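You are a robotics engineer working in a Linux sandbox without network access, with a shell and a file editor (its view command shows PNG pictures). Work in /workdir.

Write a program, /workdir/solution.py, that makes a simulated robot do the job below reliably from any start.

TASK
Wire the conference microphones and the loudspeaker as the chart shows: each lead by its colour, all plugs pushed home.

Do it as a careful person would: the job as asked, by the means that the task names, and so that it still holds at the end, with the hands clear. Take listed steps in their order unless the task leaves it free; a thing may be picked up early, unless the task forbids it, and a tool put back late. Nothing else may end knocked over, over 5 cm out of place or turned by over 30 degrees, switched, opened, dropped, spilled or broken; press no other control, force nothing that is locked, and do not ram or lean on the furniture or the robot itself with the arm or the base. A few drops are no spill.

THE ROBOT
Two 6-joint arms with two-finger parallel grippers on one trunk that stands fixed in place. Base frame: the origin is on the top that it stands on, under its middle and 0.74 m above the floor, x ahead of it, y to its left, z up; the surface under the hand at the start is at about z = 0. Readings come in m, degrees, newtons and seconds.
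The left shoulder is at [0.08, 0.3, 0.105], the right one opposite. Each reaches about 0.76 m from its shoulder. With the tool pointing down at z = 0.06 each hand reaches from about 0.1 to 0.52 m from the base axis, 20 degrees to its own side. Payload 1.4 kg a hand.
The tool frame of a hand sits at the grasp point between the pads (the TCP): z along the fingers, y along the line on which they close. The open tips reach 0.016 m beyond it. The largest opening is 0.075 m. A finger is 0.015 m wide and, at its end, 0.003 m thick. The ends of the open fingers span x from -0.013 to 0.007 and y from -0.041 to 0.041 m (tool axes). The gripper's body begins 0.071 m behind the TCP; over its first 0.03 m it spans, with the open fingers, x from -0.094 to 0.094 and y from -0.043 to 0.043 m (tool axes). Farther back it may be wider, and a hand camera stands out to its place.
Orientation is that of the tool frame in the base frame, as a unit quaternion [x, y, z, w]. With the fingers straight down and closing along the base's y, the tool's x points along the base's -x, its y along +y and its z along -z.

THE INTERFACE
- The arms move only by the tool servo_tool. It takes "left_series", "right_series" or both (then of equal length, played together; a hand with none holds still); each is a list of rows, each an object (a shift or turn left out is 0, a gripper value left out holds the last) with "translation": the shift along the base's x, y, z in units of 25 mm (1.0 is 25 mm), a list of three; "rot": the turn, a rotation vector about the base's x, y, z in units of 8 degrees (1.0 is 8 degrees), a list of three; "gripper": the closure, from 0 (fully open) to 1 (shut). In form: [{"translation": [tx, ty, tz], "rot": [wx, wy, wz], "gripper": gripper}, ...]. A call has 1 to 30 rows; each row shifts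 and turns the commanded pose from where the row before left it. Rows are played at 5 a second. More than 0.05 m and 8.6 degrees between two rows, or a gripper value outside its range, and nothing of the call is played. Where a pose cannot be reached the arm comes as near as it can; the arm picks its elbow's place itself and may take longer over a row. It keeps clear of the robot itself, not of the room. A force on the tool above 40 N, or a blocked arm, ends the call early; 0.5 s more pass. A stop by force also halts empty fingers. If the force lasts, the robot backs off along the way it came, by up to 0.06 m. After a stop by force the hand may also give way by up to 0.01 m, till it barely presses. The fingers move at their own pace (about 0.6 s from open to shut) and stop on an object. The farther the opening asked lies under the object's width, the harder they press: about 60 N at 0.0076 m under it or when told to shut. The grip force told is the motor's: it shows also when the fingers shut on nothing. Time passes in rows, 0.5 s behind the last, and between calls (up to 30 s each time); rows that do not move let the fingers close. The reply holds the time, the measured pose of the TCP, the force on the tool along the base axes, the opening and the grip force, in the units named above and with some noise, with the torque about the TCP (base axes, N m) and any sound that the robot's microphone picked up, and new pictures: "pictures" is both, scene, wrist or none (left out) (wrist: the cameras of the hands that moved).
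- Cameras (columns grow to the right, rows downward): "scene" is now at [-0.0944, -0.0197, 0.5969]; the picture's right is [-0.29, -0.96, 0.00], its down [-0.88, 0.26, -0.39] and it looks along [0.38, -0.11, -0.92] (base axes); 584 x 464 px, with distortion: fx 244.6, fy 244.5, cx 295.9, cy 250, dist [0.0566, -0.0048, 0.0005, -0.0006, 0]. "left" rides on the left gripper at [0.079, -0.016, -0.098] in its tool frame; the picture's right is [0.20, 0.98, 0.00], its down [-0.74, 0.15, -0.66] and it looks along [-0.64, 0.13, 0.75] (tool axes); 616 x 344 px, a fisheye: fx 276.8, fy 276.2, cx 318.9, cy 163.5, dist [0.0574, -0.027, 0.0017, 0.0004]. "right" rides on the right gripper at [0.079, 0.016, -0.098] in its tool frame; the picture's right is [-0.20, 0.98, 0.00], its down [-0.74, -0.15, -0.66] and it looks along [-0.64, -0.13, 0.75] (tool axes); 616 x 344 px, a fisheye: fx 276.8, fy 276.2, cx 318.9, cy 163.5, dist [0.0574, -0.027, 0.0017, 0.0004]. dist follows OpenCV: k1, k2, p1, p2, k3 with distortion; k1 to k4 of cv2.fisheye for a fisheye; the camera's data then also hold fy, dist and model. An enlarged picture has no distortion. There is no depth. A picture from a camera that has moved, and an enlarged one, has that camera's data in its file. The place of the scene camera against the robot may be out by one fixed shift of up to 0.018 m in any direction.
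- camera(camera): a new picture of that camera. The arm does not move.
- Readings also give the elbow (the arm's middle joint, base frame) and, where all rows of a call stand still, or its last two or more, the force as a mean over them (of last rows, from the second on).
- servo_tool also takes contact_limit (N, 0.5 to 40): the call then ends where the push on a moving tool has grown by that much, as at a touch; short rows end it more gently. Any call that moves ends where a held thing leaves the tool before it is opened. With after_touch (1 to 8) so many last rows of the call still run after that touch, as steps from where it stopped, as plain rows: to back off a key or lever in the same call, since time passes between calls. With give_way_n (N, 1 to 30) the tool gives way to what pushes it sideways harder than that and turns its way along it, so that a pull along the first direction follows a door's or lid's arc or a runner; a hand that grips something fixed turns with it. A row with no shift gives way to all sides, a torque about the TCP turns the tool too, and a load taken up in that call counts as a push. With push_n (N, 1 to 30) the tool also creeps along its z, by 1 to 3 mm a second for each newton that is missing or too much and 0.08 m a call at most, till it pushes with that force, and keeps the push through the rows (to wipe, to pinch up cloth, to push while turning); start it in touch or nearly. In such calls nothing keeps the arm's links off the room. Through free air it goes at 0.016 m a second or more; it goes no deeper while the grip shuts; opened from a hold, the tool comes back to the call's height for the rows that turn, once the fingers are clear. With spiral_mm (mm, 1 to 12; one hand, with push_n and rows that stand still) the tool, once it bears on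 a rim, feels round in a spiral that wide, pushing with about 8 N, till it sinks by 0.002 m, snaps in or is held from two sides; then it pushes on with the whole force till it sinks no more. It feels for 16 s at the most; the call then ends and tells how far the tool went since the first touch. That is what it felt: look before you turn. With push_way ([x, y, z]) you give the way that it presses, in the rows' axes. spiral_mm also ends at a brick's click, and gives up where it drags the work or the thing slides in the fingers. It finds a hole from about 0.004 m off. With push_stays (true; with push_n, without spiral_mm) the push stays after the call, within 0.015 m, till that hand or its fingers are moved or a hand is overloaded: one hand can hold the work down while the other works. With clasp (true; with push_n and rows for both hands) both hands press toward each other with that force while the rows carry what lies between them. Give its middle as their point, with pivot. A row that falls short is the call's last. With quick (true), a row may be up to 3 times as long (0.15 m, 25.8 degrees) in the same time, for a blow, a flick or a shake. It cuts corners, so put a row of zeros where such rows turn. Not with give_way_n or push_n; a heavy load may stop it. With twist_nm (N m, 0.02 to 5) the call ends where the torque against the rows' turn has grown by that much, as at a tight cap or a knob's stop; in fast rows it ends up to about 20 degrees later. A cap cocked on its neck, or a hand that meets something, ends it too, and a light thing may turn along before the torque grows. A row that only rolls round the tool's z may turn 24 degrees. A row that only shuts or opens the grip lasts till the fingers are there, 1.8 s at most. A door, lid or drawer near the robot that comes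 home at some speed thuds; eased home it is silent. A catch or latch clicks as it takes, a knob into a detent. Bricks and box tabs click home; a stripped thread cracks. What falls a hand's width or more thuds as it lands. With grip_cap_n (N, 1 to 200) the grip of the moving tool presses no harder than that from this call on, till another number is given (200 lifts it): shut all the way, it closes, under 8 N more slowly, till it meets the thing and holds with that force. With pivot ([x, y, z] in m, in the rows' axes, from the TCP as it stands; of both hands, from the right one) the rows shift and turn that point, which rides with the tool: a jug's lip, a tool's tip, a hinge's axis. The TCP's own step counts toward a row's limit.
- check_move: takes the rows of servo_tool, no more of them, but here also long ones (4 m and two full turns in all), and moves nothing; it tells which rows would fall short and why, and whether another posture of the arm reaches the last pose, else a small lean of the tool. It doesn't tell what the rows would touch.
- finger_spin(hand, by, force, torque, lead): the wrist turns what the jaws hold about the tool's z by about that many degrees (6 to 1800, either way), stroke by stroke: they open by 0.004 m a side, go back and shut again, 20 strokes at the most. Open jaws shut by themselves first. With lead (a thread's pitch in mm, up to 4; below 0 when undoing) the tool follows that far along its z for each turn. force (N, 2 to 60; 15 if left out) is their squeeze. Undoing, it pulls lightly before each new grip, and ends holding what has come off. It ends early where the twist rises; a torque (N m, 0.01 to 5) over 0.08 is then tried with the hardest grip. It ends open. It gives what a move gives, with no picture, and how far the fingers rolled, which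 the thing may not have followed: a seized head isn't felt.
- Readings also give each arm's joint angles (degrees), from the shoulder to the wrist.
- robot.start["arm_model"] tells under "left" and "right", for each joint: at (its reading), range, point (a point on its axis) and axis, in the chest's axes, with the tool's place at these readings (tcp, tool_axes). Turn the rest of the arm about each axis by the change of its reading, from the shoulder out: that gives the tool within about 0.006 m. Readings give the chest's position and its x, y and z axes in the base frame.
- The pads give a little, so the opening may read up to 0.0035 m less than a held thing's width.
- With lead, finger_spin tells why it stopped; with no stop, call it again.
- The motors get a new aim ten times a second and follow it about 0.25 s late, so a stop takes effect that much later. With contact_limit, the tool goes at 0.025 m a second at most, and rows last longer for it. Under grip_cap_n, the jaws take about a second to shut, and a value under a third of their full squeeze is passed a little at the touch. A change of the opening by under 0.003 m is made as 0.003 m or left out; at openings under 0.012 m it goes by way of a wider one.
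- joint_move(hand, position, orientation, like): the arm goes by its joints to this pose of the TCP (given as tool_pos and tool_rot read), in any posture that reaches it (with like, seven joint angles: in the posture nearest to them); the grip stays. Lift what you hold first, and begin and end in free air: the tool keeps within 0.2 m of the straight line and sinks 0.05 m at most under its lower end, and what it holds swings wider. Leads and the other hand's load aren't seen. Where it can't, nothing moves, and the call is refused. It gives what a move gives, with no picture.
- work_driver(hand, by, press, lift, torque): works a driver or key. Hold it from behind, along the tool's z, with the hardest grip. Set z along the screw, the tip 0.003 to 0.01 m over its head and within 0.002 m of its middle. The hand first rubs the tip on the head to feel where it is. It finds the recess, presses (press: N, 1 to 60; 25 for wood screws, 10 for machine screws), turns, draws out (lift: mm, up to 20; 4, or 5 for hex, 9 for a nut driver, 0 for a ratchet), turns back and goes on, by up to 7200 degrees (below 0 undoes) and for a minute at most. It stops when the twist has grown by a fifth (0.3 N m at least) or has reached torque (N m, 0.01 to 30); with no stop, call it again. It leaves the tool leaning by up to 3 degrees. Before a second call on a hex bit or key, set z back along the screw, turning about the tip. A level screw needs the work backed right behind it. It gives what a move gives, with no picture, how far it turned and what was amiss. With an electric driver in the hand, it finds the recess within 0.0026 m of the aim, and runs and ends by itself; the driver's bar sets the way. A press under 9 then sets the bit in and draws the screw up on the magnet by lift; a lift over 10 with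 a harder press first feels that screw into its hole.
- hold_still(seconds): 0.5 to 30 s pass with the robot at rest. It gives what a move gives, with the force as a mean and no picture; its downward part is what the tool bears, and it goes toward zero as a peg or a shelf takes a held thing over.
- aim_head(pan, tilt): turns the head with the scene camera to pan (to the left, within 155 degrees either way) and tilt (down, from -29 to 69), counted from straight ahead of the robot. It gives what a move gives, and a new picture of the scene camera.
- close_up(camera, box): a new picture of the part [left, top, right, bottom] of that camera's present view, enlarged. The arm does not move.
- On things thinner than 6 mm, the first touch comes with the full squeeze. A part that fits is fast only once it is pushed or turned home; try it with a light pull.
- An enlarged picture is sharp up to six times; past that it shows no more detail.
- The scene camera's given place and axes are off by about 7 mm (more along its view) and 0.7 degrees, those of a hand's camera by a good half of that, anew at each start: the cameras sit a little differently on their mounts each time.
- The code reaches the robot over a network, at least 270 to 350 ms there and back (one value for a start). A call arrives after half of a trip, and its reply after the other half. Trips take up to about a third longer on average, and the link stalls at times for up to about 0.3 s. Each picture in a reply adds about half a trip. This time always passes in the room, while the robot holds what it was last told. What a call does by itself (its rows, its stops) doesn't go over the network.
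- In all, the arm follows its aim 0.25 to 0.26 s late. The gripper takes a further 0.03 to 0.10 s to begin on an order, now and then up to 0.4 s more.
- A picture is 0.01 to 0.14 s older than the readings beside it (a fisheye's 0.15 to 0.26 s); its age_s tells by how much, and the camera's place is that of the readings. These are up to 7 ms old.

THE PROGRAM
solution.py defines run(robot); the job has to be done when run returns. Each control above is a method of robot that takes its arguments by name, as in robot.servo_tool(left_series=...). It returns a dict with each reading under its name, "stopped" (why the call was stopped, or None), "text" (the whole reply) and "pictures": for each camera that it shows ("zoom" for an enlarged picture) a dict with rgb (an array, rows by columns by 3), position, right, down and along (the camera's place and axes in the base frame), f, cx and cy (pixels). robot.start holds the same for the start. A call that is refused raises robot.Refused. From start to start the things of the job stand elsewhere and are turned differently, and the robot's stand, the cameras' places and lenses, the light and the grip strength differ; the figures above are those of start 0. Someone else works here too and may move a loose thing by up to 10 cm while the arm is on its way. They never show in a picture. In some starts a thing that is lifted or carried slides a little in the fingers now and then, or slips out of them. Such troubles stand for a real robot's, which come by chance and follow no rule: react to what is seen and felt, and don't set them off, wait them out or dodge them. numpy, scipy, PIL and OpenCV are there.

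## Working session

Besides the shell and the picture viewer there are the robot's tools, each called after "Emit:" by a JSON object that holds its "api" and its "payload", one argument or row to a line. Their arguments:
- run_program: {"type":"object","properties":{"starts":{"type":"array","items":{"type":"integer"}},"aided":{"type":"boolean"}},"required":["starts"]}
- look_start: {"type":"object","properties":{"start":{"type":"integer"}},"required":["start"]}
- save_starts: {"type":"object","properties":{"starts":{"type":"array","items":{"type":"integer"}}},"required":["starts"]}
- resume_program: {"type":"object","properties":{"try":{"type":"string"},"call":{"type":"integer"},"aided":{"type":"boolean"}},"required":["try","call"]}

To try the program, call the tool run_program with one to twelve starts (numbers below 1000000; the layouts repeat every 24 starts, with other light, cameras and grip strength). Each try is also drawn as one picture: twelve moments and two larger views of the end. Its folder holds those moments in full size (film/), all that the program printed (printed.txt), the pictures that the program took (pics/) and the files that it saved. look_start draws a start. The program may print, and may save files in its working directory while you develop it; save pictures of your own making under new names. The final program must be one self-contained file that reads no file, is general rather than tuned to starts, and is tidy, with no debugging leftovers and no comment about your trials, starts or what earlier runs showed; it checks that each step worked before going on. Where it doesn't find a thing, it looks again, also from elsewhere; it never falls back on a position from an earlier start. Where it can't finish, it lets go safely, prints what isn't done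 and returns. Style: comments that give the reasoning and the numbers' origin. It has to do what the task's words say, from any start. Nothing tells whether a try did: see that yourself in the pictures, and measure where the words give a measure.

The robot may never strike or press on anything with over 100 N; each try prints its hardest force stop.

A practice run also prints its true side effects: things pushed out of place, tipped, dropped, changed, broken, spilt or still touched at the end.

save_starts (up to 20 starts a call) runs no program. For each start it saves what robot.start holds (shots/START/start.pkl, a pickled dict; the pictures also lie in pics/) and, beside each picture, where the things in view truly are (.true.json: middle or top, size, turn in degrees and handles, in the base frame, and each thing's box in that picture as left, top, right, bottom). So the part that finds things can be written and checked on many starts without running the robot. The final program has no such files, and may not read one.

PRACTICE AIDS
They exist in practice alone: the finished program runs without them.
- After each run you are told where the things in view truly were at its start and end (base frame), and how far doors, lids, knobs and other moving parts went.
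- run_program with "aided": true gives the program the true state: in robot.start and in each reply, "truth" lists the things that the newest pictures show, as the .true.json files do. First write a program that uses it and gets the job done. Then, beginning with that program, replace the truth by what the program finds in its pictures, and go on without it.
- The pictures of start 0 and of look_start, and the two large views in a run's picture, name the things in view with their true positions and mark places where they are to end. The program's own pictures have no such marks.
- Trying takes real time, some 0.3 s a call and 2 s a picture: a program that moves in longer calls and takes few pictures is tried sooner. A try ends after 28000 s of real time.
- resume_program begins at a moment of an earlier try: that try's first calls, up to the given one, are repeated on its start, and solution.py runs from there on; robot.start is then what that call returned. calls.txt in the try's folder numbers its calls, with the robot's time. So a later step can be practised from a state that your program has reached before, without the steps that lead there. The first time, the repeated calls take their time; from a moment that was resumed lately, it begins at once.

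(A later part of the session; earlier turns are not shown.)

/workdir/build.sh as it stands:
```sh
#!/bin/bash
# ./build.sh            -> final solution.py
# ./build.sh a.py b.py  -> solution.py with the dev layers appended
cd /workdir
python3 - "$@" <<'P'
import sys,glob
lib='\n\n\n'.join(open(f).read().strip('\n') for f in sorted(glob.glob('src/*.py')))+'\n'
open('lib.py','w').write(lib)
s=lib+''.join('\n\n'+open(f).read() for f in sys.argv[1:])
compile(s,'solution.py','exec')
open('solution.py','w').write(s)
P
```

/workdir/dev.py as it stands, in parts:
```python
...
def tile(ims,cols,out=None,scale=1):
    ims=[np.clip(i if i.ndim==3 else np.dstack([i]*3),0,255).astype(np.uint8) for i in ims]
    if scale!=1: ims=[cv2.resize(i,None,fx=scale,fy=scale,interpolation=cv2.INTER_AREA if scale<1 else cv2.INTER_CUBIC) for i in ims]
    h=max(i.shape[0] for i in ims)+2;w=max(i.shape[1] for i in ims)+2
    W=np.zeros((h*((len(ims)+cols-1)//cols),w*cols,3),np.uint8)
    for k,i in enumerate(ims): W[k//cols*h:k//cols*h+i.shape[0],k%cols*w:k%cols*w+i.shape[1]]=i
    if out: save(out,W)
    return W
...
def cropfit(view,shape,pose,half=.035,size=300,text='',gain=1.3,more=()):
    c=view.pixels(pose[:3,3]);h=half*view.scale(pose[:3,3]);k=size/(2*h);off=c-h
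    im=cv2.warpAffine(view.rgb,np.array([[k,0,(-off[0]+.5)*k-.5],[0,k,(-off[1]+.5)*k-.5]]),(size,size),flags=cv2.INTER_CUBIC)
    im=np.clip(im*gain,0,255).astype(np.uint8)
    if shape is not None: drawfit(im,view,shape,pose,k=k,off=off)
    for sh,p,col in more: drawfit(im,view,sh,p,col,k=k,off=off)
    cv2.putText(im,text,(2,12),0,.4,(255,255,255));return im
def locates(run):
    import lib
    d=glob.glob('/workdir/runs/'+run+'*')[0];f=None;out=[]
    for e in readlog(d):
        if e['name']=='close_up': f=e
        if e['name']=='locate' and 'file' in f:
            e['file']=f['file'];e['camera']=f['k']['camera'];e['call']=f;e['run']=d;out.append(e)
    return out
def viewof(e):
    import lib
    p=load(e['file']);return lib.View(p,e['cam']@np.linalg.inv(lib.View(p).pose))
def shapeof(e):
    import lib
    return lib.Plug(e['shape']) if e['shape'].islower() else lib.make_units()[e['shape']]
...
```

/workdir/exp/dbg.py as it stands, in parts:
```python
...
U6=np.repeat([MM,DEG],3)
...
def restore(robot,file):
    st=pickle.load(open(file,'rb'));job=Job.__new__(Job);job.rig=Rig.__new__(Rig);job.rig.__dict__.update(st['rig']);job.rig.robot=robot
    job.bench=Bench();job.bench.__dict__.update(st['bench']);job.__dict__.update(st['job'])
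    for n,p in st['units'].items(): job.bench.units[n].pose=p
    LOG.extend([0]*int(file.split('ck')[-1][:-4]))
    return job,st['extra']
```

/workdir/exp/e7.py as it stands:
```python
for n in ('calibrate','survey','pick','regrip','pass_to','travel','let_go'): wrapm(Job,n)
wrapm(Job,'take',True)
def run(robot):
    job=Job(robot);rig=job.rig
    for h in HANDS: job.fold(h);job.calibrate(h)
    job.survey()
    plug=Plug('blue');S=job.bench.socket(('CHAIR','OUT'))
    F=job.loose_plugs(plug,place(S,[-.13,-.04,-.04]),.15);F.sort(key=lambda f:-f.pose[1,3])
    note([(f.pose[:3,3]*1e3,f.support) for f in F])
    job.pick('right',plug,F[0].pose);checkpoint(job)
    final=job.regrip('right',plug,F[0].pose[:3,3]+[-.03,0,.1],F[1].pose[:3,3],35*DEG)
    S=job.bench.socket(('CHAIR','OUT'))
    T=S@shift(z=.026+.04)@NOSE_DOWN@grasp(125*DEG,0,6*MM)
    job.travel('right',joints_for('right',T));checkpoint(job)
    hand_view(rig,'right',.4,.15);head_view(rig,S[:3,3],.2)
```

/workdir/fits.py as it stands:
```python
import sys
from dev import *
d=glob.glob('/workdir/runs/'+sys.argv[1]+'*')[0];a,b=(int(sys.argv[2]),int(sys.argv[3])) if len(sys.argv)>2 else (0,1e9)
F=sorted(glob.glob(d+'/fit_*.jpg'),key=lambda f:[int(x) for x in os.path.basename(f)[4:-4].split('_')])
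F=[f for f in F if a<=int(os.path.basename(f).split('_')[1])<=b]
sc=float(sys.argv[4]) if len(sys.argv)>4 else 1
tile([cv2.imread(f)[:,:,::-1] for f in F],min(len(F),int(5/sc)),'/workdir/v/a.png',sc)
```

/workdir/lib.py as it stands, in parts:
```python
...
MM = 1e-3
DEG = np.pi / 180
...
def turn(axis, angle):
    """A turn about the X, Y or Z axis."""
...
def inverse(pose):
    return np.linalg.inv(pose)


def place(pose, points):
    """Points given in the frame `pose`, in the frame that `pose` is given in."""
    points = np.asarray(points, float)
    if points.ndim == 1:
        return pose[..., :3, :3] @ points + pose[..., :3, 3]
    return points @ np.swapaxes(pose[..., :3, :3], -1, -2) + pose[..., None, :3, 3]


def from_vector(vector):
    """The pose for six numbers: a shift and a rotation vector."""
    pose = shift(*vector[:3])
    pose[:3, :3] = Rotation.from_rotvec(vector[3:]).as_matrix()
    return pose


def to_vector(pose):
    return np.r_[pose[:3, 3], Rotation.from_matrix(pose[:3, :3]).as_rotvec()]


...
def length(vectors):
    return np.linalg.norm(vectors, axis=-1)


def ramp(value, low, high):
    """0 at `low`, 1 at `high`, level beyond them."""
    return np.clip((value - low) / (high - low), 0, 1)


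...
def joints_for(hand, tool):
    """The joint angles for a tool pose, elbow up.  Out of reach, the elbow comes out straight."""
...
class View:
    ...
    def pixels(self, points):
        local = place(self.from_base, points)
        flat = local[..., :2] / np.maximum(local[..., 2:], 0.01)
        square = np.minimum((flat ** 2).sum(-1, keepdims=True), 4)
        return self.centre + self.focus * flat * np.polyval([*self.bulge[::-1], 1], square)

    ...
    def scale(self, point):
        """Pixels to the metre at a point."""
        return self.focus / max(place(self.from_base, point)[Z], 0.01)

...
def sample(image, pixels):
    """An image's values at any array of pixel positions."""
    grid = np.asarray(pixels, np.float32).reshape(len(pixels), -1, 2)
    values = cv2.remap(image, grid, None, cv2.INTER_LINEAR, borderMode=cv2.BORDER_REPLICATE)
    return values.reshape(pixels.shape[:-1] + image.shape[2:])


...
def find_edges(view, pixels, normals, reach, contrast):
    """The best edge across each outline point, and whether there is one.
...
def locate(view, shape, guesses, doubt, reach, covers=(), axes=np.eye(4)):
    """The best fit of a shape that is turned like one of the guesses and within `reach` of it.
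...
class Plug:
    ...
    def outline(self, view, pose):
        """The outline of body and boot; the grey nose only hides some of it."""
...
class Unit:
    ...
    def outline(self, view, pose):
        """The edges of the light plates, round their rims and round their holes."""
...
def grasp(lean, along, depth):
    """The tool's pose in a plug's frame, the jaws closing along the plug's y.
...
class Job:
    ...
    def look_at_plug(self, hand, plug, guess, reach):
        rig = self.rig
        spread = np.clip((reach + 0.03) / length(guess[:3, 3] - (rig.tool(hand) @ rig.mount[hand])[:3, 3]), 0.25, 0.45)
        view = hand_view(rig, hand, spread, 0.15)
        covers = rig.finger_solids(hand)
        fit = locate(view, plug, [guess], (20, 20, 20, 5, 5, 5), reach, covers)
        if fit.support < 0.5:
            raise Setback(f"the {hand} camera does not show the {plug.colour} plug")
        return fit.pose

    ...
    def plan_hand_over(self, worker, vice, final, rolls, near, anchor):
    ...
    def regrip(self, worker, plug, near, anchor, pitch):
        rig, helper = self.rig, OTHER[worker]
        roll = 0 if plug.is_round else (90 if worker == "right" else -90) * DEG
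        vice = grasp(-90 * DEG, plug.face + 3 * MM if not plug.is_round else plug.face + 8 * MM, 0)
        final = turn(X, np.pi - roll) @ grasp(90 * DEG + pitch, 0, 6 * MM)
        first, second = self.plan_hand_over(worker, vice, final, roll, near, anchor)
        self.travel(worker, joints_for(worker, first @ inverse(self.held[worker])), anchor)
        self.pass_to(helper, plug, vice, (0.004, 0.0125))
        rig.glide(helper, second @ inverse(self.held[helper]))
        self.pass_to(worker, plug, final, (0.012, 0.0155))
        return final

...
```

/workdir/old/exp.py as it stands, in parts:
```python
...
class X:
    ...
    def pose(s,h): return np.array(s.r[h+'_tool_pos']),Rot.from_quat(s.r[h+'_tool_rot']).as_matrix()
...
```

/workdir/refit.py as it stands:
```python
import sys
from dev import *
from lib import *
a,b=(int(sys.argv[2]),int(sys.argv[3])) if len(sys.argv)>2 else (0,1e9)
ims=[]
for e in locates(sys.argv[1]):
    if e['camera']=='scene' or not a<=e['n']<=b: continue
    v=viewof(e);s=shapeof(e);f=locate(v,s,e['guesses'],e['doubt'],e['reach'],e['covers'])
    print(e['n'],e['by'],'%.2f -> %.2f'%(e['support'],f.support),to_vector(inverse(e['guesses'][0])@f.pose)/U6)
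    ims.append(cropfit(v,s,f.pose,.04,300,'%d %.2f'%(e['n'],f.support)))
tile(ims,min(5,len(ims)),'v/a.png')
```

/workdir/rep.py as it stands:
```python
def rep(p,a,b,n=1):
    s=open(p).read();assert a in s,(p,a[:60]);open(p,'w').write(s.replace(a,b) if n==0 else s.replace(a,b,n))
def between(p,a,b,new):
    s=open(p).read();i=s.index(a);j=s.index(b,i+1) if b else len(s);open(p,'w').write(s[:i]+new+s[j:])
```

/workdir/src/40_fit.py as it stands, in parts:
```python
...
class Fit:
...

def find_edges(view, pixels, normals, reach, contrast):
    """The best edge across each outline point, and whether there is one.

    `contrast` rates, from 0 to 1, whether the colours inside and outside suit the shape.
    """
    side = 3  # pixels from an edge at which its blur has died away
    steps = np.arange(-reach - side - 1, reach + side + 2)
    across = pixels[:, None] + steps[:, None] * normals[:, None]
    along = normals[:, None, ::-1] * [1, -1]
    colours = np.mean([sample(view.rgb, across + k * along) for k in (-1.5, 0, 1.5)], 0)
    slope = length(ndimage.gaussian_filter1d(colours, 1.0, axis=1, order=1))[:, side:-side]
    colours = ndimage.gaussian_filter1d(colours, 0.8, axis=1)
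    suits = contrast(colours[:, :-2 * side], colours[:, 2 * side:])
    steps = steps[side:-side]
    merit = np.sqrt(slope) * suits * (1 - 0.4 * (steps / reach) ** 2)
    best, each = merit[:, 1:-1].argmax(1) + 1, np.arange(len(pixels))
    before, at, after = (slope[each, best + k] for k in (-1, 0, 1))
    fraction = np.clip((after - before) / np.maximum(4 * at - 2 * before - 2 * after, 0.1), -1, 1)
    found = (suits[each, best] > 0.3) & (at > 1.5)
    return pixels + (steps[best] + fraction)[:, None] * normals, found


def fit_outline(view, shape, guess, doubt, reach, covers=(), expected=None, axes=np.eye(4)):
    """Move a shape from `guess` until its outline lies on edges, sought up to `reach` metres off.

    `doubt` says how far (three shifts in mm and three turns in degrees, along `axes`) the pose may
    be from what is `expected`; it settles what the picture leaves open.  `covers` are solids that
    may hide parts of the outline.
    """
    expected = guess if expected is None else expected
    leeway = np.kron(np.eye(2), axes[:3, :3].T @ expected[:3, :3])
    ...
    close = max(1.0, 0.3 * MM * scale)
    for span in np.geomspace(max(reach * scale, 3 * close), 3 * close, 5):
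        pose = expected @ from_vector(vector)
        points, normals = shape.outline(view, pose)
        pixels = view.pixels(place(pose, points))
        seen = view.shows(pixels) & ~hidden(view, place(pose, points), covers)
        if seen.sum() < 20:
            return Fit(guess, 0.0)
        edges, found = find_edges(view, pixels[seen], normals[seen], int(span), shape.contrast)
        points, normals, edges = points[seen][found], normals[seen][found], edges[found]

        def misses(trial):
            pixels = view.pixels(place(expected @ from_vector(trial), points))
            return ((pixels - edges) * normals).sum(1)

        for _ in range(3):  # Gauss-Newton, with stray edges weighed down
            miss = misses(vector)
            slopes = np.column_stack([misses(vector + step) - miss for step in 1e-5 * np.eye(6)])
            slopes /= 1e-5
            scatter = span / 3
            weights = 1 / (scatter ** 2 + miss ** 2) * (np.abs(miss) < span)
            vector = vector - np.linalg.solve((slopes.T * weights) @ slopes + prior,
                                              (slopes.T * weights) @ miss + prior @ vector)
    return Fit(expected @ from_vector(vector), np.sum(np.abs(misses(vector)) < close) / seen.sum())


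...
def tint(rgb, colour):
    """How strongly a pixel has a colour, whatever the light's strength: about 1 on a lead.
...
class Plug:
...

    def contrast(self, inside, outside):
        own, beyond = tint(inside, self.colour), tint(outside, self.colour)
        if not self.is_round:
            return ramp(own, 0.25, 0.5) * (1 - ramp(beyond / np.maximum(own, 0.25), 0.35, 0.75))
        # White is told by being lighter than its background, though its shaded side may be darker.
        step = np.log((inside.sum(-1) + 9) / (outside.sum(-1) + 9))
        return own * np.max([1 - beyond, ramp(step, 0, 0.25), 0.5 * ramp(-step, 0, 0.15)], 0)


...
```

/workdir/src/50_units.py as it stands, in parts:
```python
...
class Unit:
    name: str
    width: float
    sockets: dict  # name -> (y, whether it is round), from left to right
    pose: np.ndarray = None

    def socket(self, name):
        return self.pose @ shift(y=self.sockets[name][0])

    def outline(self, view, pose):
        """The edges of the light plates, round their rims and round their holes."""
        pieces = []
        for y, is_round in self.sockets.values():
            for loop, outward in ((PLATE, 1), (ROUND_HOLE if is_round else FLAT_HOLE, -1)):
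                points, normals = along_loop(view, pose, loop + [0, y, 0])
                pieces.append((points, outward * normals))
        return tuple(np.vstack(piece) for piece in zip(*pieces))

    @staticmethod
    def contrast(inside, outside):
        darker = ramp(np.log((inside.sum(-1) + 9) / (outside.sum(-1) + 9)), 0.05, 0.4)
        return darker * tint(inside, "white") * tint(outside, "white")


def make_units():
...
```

```bash
cd /workdir; python3 - <<'E'
from rep import *
p='src/70_job.py'
rep(p,"vice = grasp(-90","vice = turn(X, np.pi) @ grasp(-90")
rep(p,"locate(view, plug, [guess], (20","locate(view, plug, guess @ turn(X, np.array([0, -9, 9]) * DEG), (20")
E
./build.sh exp/dbg.py exp/e7.py; cat > t9.py <<'E'
from lib import *
exec(open('exp/dbg.py').read())
job,_=restore(None,'runs/015_start3/ck43.pkl')
for roll in (90*DEG,-90*DEG):
  vice=turn(X,np.pi)@grasp(-90*DEG,.017,0);final = turn(X, np.pi - roll) @ grasp(125 * DEG, 0, 6 * MM)
  t=time.time();first,second=job.plan_hand_over('right',vice,final,roll,np.array([.28,-.1,.12]),np.array([.3,-.17,0]));print(to_vector(first)/U6,time.time()-t)
  for h,T in (('right',first@inverse(job.held['right'])),('left',first@vice),('right',second@final),('left',second@vice)): print(h,joints_for(h,T)/DEG)
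E
python3 t9.py; rm -f notes.txt
```

```text
[302.9 -86.6 129.1   4.4  -8.   93.7] 0.20757174491882324
right [ 34.6  -0.9 102.6  60.4  21.9  56.2]
left [-40.7   1.9 139.9 -40.8 -44.7 -10.3]
right [  8.3   0.5 133.2  35.1  62.2 -99.8]
left [-34.4  15.  136.4 -49.  -50.9  77.8]
[302.9 -86.6 129.1   4.4  -8.   93.7] 0.13679957389831543
right [ 34.6  -0.9 102.6  60.4  21.9  56.2]
left [-40.7   1.9 139.9 -40.8 -44.7 -10.3]
right [  8.3   0.5 133.2  35.1  62.2 -99.8]
left [-46.1   4.7 151.9 -56.5 -39.3 -99. ]
```

Emit:
{"api": "run_program", "payload": {
  "starts": [3]
}}

```text
start 3: the program crashed; ended at 45 s after 26 calls; force stops 0; side effects: none; picture: runs/016_start3/film.png
truly, at the start (base frame, m): white lead middle [0.186, 0.178, 0.003]; white plug middle [0.275, 0.218, 0.008], turned -87.0 degrees; white plug middle [0.278, 0.146, 0.008], turned -87.0 degrees; red lead middle [0.236, 0.019, 0.003]; red plug middle [0.309, 0.082, 0.008], turned -71.0 degrees; red plug middle [0.332, 0.014, 0.008], turned -71.0 degrees; blue lead middle [0.218, -0.132, 0.003]; blue plug middle [0.308, -0.095, 0.008], turned -90.0 degrees; blue plug middle [0.308, -0.167, 0.008], turned -90.0 degrees; yellow lead middle [0.233, -0.309, 0.003]; yellow plug middle [0.327, -0.286, 0.008], turned -99.0 degrees; yellow plug middle [0.317, -0.358, 0.008], turned -98.0 degrees; loudspeaker middle [0.518, 0.249, 0.076], turned -79.0 degrees; guest microphone middle [0.463, -0.25, 0.115], turned -90.0 degrees; clerk microphone middle [0.46, -0.389, 0.115], turned -88.0 degrees; control unit middle [0.463, 0.08, 0.021], turned -90.0 degrees
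truly, at the end (base frame, m): white lead middle [0.186, 0.178, 0.003]; white plug middle [0.275, 0.218, 0.008], turned -87.0 degrees; white plug middle [0.278, 0.146, 0.008], turned -87.0 degrees; red lead middle [0.236, 0.019, 0.003]; red plug middle [0.309, 0.082, 0.008], turned -71.0 degrees; red plug middle [0.332, 0.014, 0.008], turned -71.0 degrees; blue lead middle [0.218, -0.132, 0.003]; blue plug middle [0.308, -0.095, 0.008], turned -90.0 degrees; blue plug middle [0.308, -0.167, 0.008], turned -90.0 degrees; yellow lead middle [0.233, -0.309, 0.003]; yellow plug middle [0.327, -0.286, 0.008], turned -99.0 degrees; yellow plug middle [0.317, -0.358, 0.008], turned -98.0 degrees; chair microphone middle [0.461, -0.099, 0.115], turned -90.0 degrees; guest microphone middle [0.463, -0.25, 0.115], turned -90.0 degrees; control unit middle [0.463, 0.08, 0.021], turned -90.0 degrees; wiring chart middle [0.642, -0.08, 0.133], turned -90.0 degrees
Traceback (most recent call last):
  File "solution.py", line 1206, in run
    job.pick('right',plug,F[0].pose);checkpoint(job)
    ~~~~~~~~^^^^^^^^^^^^^^^^^^^^^^^^
  File "solution.py", line 1181, in w
    r=fn(s,*a,**k)
  File "solution.py", line 1073, in pick
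    seen = self.close_in(hand, plug, seen, hold, 0.032)
  File "solution.py", line 1040, in close_in
    rig.glide(hand, pose @ hold @ shift(z=-back), opening=opening)
    ~~~~~~~~~^^^^^^^^^^^^^^^^^^^^^^^^^^^^^^^^^^^^^^^^^^^^^^^^^^^^^
  File "solution.py", line 328, in glide
    raise Setback(f"the {hand} arm does not reach")
<run_path>.Setback: the right arm does not reach
```

```bash
cd /workdir; tail -n +5 runs/016*/notes.txt; python3 fits.py 016 40 200
```

```text
[23] pick right t=28
[23] travel right t=28
[26]   fit 0.73 [ 7.  10.9 -1.1 -2.6 -3.1  0.2]Traceback (most recent call last):
  File "/workdir/fits.py", line 7, in <module>
    tile([cv2.imread(f)[:,:,::-1] for f in F],min(len(F),int(5/sc)),'/workdir/v/a.png',sc)
    ~~~~^^^^^^^^^^^^^^^^^^^^^^^^^^^^^^^^^^^^^^^^^^^^^^^^^^^^^^^^^^^^^^^^^^^^^^^^^^^^^^^^^^
  File "/workdir/dev.py", line 43, in tile
    h=max(i.shape[0] for i in ims)+2;w=max(i.shape[1] for i in ims)+2
      ~~~^^^^^^^^^^^^^^^^^^^^^^^^^
ValueError: max() iterable argument is empty
```

```bash
cd /workdir; sed -n 4p runs/016*/notes.txt; python3 - <<'E'
from dev import *
from lib import *
ims=[]
for e in locates('016'):
    ims.append(cropfit(viewof(e),shapeof(e),e['pose'],.06,400,'%.2f'%e['support']));print(to_vector(e['pose'])/U6)
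tile(ims,4,'v/a.png')
E
```

```text
[23] [(array([307.3, -90.2,   7.5]), np.float64(0.6853932584269663)), (array([ 307.7, -160.8,    7.3]), np.float64(0.9340659340659341))]
[307.3 -90.2   7.5   0.7   4.8 179.2]
[ 307.7 -160.8    7.3   -0.9    2.4    0.4]
[ 300.1 -101.     7.1    5.5    0.7  179.3]
```

View /workdir/v/a.png

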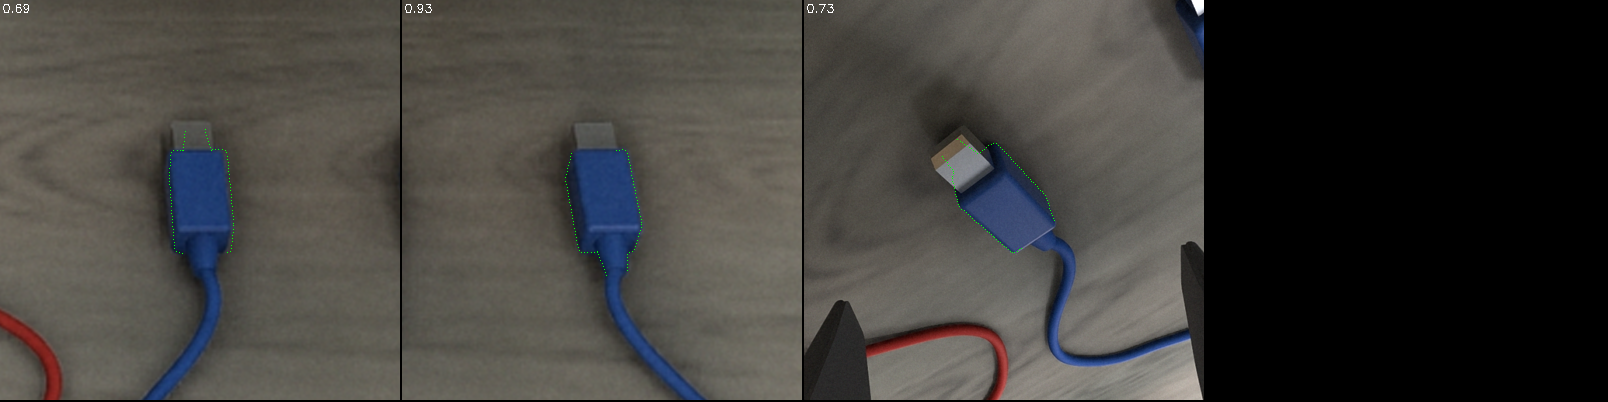

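```bash
cd /workdir; python3 - <<'E'
from dev import *
from lib import *
import lib
ims=[]
fo=lib.fit_outline
def f2(v,s,g,*a,**k):
    f=fo(v,s,g,*a,**k);print(to_vector(g)/U6,to_vector(f.pose)/U6,f.support)
    im=cropfit(v,s,f.pose,.02,380,'%.2f'%f.support)
    P,N=s.outline(v,f.pose);px=v.pixels(place(f.pose,P));E,ok=find_edges(v,px,N,3,s.contrast)
    c=v.pixels(f.pose[:3,3]);h=.02*v.scale(f.pose[:3,3]);kk=380/2/h
    for p,o in zip((E-c+h+.5)*kk-.5,ok): cv2.circle(im,tuple(np.rint(p).astype(int)),1,(255,255,0) if o else (255,0,0),-1)
    ims.append(im);return f
lib.fit_outline=f2
e=locates('016')[0];locate(viewof(e),shapeof(e),e['guesses'],e['doubt'],e['reach'])
tile(ims,4,'v/a.png')
E
```

```text
[307.  -89.6   8.5   0.    0.    0. ] [307.4 -89.8   7.2  -6.4   2.2  -1.6] 0.6777777777777778
[307.  -89.6   8.5   0.    0.  180. ] [307.5 -89.8   7.2   1.2  10.2 177.1] 0.5617977528089888
[302.4 -89.6   4.6   0.    0.  165. ] [307.3 -90.2   7.5   0.7   4.8 179.2] 0.6853932584269663
[ 302.4  -91.1    4.6   -0.    -0.  -165. ] [ 300.6  -92.1    7.4    1.9   -3.7 -163.5] 0.3191489361702128
```

View /workdir/v/a.png

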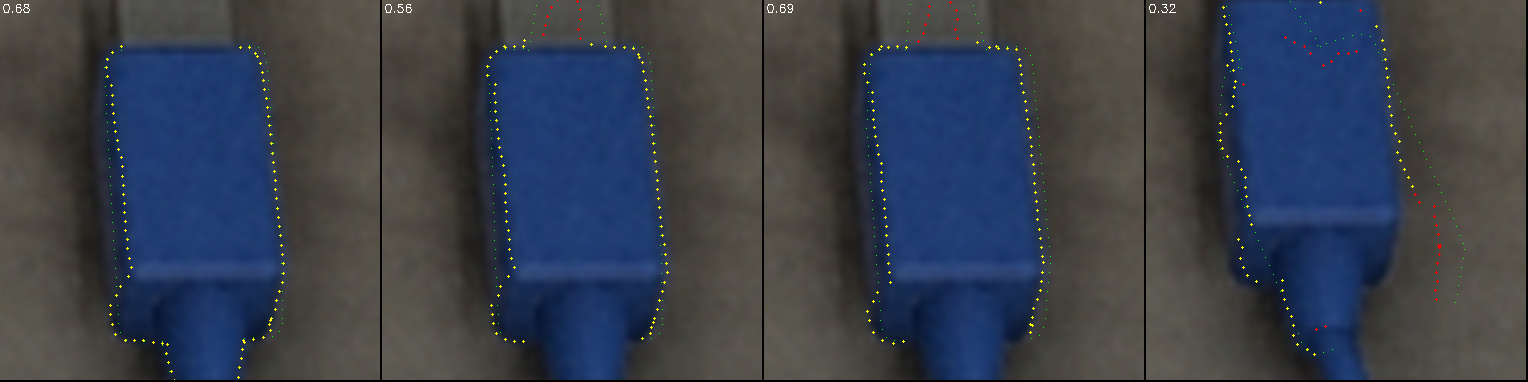

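```bash
cd /workdir; python3 - <<'E'
from rep import *
p='src/40_fit.py'
between(p,'def find_edges','def fit_outline','''def find_edges(view, shape, pixels, normals, reach):
    """The best edge across each outline point, up to `reach` pixels off, and whether there is one.

    A shape's `signal` is what changes most sharply at its edges; its `contrast` rates, from 0 to
    1, whether the colours inside and outside an edge suit it.
    """
    side = 3  # pixels from an edge at which its blur has died away
    steps = np.arange(-reach - side - 1, reach + side + 2)
    across = pixels[:, None] + steps[:, None] * normals[:, None]
    along = normals[:, None, ::-1] * [1, -1]
    colours = np.mean([sample(view.rgb, across + k * along) for k in (-1.5, 0, 1.5)], 0)
    slope = length(ndimage.gaussian_filter1d(shape.signal(colours), 1.0, axis=1, order=1))
    colours = ndimage.gaussian_filter1d(colours, 0.8, axis=1)
    suits = shape.contrast(colours[:, :-2 * side], colours[:, 2 * side:])
    steps, slope = steps[side:-side], slope[:, side:-side]
    merit = np.sqrt(slope) * suits * (1 - 0.4 * (steps / reach) ** 2)
    best, each = merit[:, 1:-1].argmax(1) + 1, np.arange(len(pixels))
    before, at, after = (slope[each, best + k] for k in (-1, 0, 1))
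    fraction = np.clip((after - before) / np.maximum(4 * at - 2 * before - 2 * after, 0.1), -1, 1)
    found = (suits[each, best] > 0.3) & (at > 1.5)
    return pixels + (steps[best] + fraction)[:, None] * normals, found


''')
rep(p,"find_edges(view, pixels[seen], normals[seen], int(span), shape.contrast)","find_edges(view, shape, pixels[seen], normals[seen], int(span))")
rep(p,"    return Fit(expected @ from_vector(vector), np.sum(np.abs(misses(vector)) < close) / seen.sum())","    on_edge = 1 / (1 + (misses(vector) / (2 * close)) ** 2)\n    return Fit(expected @ from_vector(vector), on_edge.sum() / seen.sum())")
rep(p,"    def contrast(self, inside, outside):\n        own","    def signal(self, rgb):\n        return rgb if self.is_round else 100 * ramp(tint(rgb, self.colour), 0, 0.8)[..., None]\n\n    def contrast(self, inside, outside):\n        own")
rep('src/50_units.py',"    @staticmethod\n    def contrast","    @staticmethod\n    def signal(rgb):\n        return rgb\n\n    @staticmethod\n    def contrast")
E
./build.sh exp/dbg.py exp/e7.py; python3 t7.py; python3 refit.py 014;python3 refit.py 015
```

```text
start20 w 33 0.96 2; w 63 0.97 -3; r 3 0.93 2; r 4 0.89 1; b 3 0.54 2; b 2 0.95 -1; y 4 0.94 1; y 7 0.92 0; 1.0s
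start0 w 15 0.96 1; w 19 0.96 0; r 2 0.97 1; r 3 0.96 1; b 2 0.96 -1; b 2 0.97 -1; y 7 0.92 2; y 7 0.91 -0; 0.9s
start11 w 21 0.95 1; w 24 0.95 1; r 2 0.95 1; r 2 0.96 0; b 2 0.95 -0; b 2 0.96 -0; y 4 0.88 1; y 3 0.85 -1; 0.9s
start15 w 27 0.98 1; w 33 0.97 0; r 2 0.96 1; r 2 0.97 0; b 3 0.96 1; b 3 0.96 -1; y 4 0.92 -0; y 3 0.93 -2; 0.9s
start17 w 20 0.98 -1; w 26 0.98 -1; r 3 0.97 -0; r 3 0.96 0; b 5 0.97 -1; b 3 0.95 -3; y 4 0.90 0; y 4 0.91 -1; 0.9s
start22 w 25 0.94 1; w 25 0.95 -1; r 2 0.95 1; r 2 0.95 -0; b 2 0.94 -0; b 2 0.96 -2; y 5 0.94 -0; y 5 0.90 -1; 0.9s
start23 w 45 0.95 -0; w 64 0.94 -4; r 4 0.92 2; r 2 0.94 2; b 2 0.95 1; b 2 0.96 1; y 2 0.92 -0; y 2 0.93 -1; 1.0s
start3 w 18 0.98 -0; w 21 0.98 -0; r 2 0.96 1; r 2 0.96 -0; b 2 0.96 -0; b 2 0.96 -1; y 3 0.92 2; y 3 0.92 -1; 0.9s
start7 w 24 0.98 -1; w 25 0.97 -1; r 2 0.96 -0; r 2 0.96 -0; b 2 0.97 -0; b 2 0.96 -0; y 3 0.89 3; y 4 0.76 -4; 0.9s
25 pick 0.50 -> 0.75 [  6.  -14.6  -8.2  -5.2  -4.2  -1.6]
27 close_in 0.45 -> 0.70 [1.7 1.4 2.6 6.4 0.4 1.4]
25 pick 0.99 -> 0.99 [  3.3 -12.8  -5.6   7.   -2.    2. ]
27 close_in 0.96 -> 0.96 [ 1.6  2.5 -0.8  0.  -0.  -0.7]
29 close_in 0.97 -> 0.93 [ 0.1  0.2 -0.2 -0.9  0.1 -0.4]
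31 close_in 0.97 -> 0.93 [ 0.3 -0.3 -0.2 -0.2  0.3 -0.2]
33 close_in 0.92 -> 0.91 [ 1.2 -0.9 -0.7 -0.8  0.  -0.3]
35 close_in 0.84 -> 0.86 [ 0.4  1.2  0.3  1.   0.3 -0.2]
37 close_in 0.74 -> 0.87 [ 0.5 -0.4 -0.2  0.4  0.7 -0.4]
39 close_in 0.79 -> 0.87 [ 0.2  0.3 -0.4 -0.2  0.3 -0.2]
41 close_in 0.79 -> 0.87 [ 0.3  0.5 -0.  -0.3  0.4 -0.3]
```

Emit:
{"api": "run_program", "payload": {
  "starts": [3]
}}

```text
start 3: the program crashed; ended at 80 s after 54 calls; force stops 0; side effects: conf blue a is still touched; picture: runs/017_start3/film.png
truly, at the start (base frame, m): white lead middle [0.186, 0.178, 0.003]; white plug middle [0.275, 0.218, 0.008], turned -87.0 degrees; white plug middle [0.278, 0.146, 0.008], turned -87.0 degrees; red lead middle [0.236, 0.019, 0.003]; red plug middle [0.309, 0.082, 0.008], turned -71.0 degrees; red plug middle [0.332, 0.014, 0.008], turned -71.0 degrees; blue lead middle [0.218, -0.132, 0.003]; blue plug middle [0.308, -0.095, 0.008], turned -90.0 degrees; blue plug middle [0.308, -0.167, 0.008], turned -90.0 degrees; yellow lead middle [0.233, -0.309, 0.003]; yellow plug middle [0.327, -0.286, 0.008], turned -99.0 degrees; yellow plug middle [0.317, -0.358, 0.008], turned -98.0 degrees; loudspeaker middle [0.518, 0.249, 0.076], turned -79.0 degrees; guest microphone middle [0.463, -0.25, 0.115], turned -90.0 degrees; clerk microphone middle [0.46, -0.389, 0.115], turned -88.0 degrees; control unit middle [0.463, 0.08, 0.021], turned -90.0 degrees
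truly, at the end (base frame, m): white lead middle [0.186, 0.178, 0.003]; white plug middle [0.275, 0.218, 0.008], turned -87.0 degrees; white plug middle [0.278, 0.146, 0.008], turned -87.0 degrees; red lead middle [0.236, 0.019, 0.003]; red plug middle [0.309, 0.082, 0.008], turned -71.0 degrees; red plug middle [0.332, 0.014, 0.008], turned -71.0 degrees; blue lead middle [0.218, -0.213, 0.069]; blue plug middle [0.242, -0.117, 0.136], turned -3.0 degrees; blue plug middle [0.316, -0.186, 0.012], turned -148.0 degrees; yellow lead middle [0.233, -0.309, 0.003]; yellow plug middle [0.327, -0.287, 0.008], turned -98.0 degrees; chair microphone middle [0.461, -0.099, 0.115], turned -90.0 degrees; guest microphone middle [0.463, -0.25, 0.115], turned -90.0 degrees; control unit middle [0.463, 0.08, 0.021], turned -90.0 degrees; clerk microphone middle [0.46, -0.389, 0.115], turned -88.0 degrees; wiring chart middle [0.642, -0.08, 0.133], turned -90.0 degrees
Traceback (most recent call last):
  File "solution.py", line 1216, in run
    final=job.regrip('right',plug,F[0].pose[:3,3]+[-.03,0,.1],F[1].pose[:3,3],35*DEG)
  File "solution.py", line 1190, in w
    r=fn(s,*a,**k)
  File "solution.py", line 1120, in regrip
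    self.pass_to(helper, plug, vice, (0.004, 0.0125))
    ~~~~~~~~~~~~^^^^^^^^^^^^^^^^^^^^^^^^^^^^^^^^^^^^^
  File "solution.py", line 1190, in w
    r=fn(s,*a,**k)
  File "solution.py", line 1131, in pass_to
    self.take(taker, plug, pose, widths)
    ~~~~~~~~~^^^^^^^^^^^^^^^^^^^^^^^^^^^
  File "solution.py", line 1190, in w
    r=fn(s,*a,**k)
  File "solution.py", line 1061, in take
    raise Setback(f"the {hand} hand shut on {width / MM:.1f} mm")
<run_path>.Setback: the left hand shut on 15.8 mm
```

```bash
cd /workdir; tail -n +5 runs/017*/notes.txt; python3 fits.py 017 36 200
```

```text
[22] pick right t=28
[22] travel right t=28
[24]   fit 0.72 [  7.  -14.6 -10.6   3.3  -2.6   0.3]
[26]   fit 0.92 [-2.4  3.7  4.8  0.4  4.1 -1.1]
[28]   fit 0.85 [-0.1 -0.3 -0.7 -1.6 -1.2 -0.1]
[30]   fit 0.84 [ 1.2  0.3  0.1  2.   0.5 -0. ]
[32]   fit 0.89 [-0.9  0.5  0.6  0.6  0.6  0.2]
[34]   fit 0.90 [-0.2  0.1  0.1  0.1  0.   0. ]
[36]   fit 0.89 [ 0.  -0.  -0.  -0.1  0.   0. ]
[36] take right (0.0125, 0.0175) t=50
[37]   -> 0.0162
[38] CHECKPOINT
[38] regrip right t=54
[38] travel right t=54
[39] pass_to left (0.004, 0.0125) t=59
[39] travel left t=59
[41]   fit 0.80 [-5.1 -1.4 23.8 -4.5  1.1 -0.3]
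[43]   fit 0.81 [ 3.7  0.6 -2.1 -1.2  0.9  0.3]
[45]   fit 0.79 [0.2 0.3 0.1 0.4 0.  0. ]
[47]   fit 0.78 [ 0.5 -1.  -0.2 -0.4 -0.   0.3]
[49]   fit 0.79 [-4.6 -2.4  2.7  4.3 -2.6 -1.1]
[51]   fit 0.82 [ 1.   0.7 -1.7 -1.7  0.8  0.3]
[53]   fit 0.80 [ 1.5  0.  -0.2 -0.4  0.4  0.3]
[53] take left (0.004, 0.0125) t=78
```

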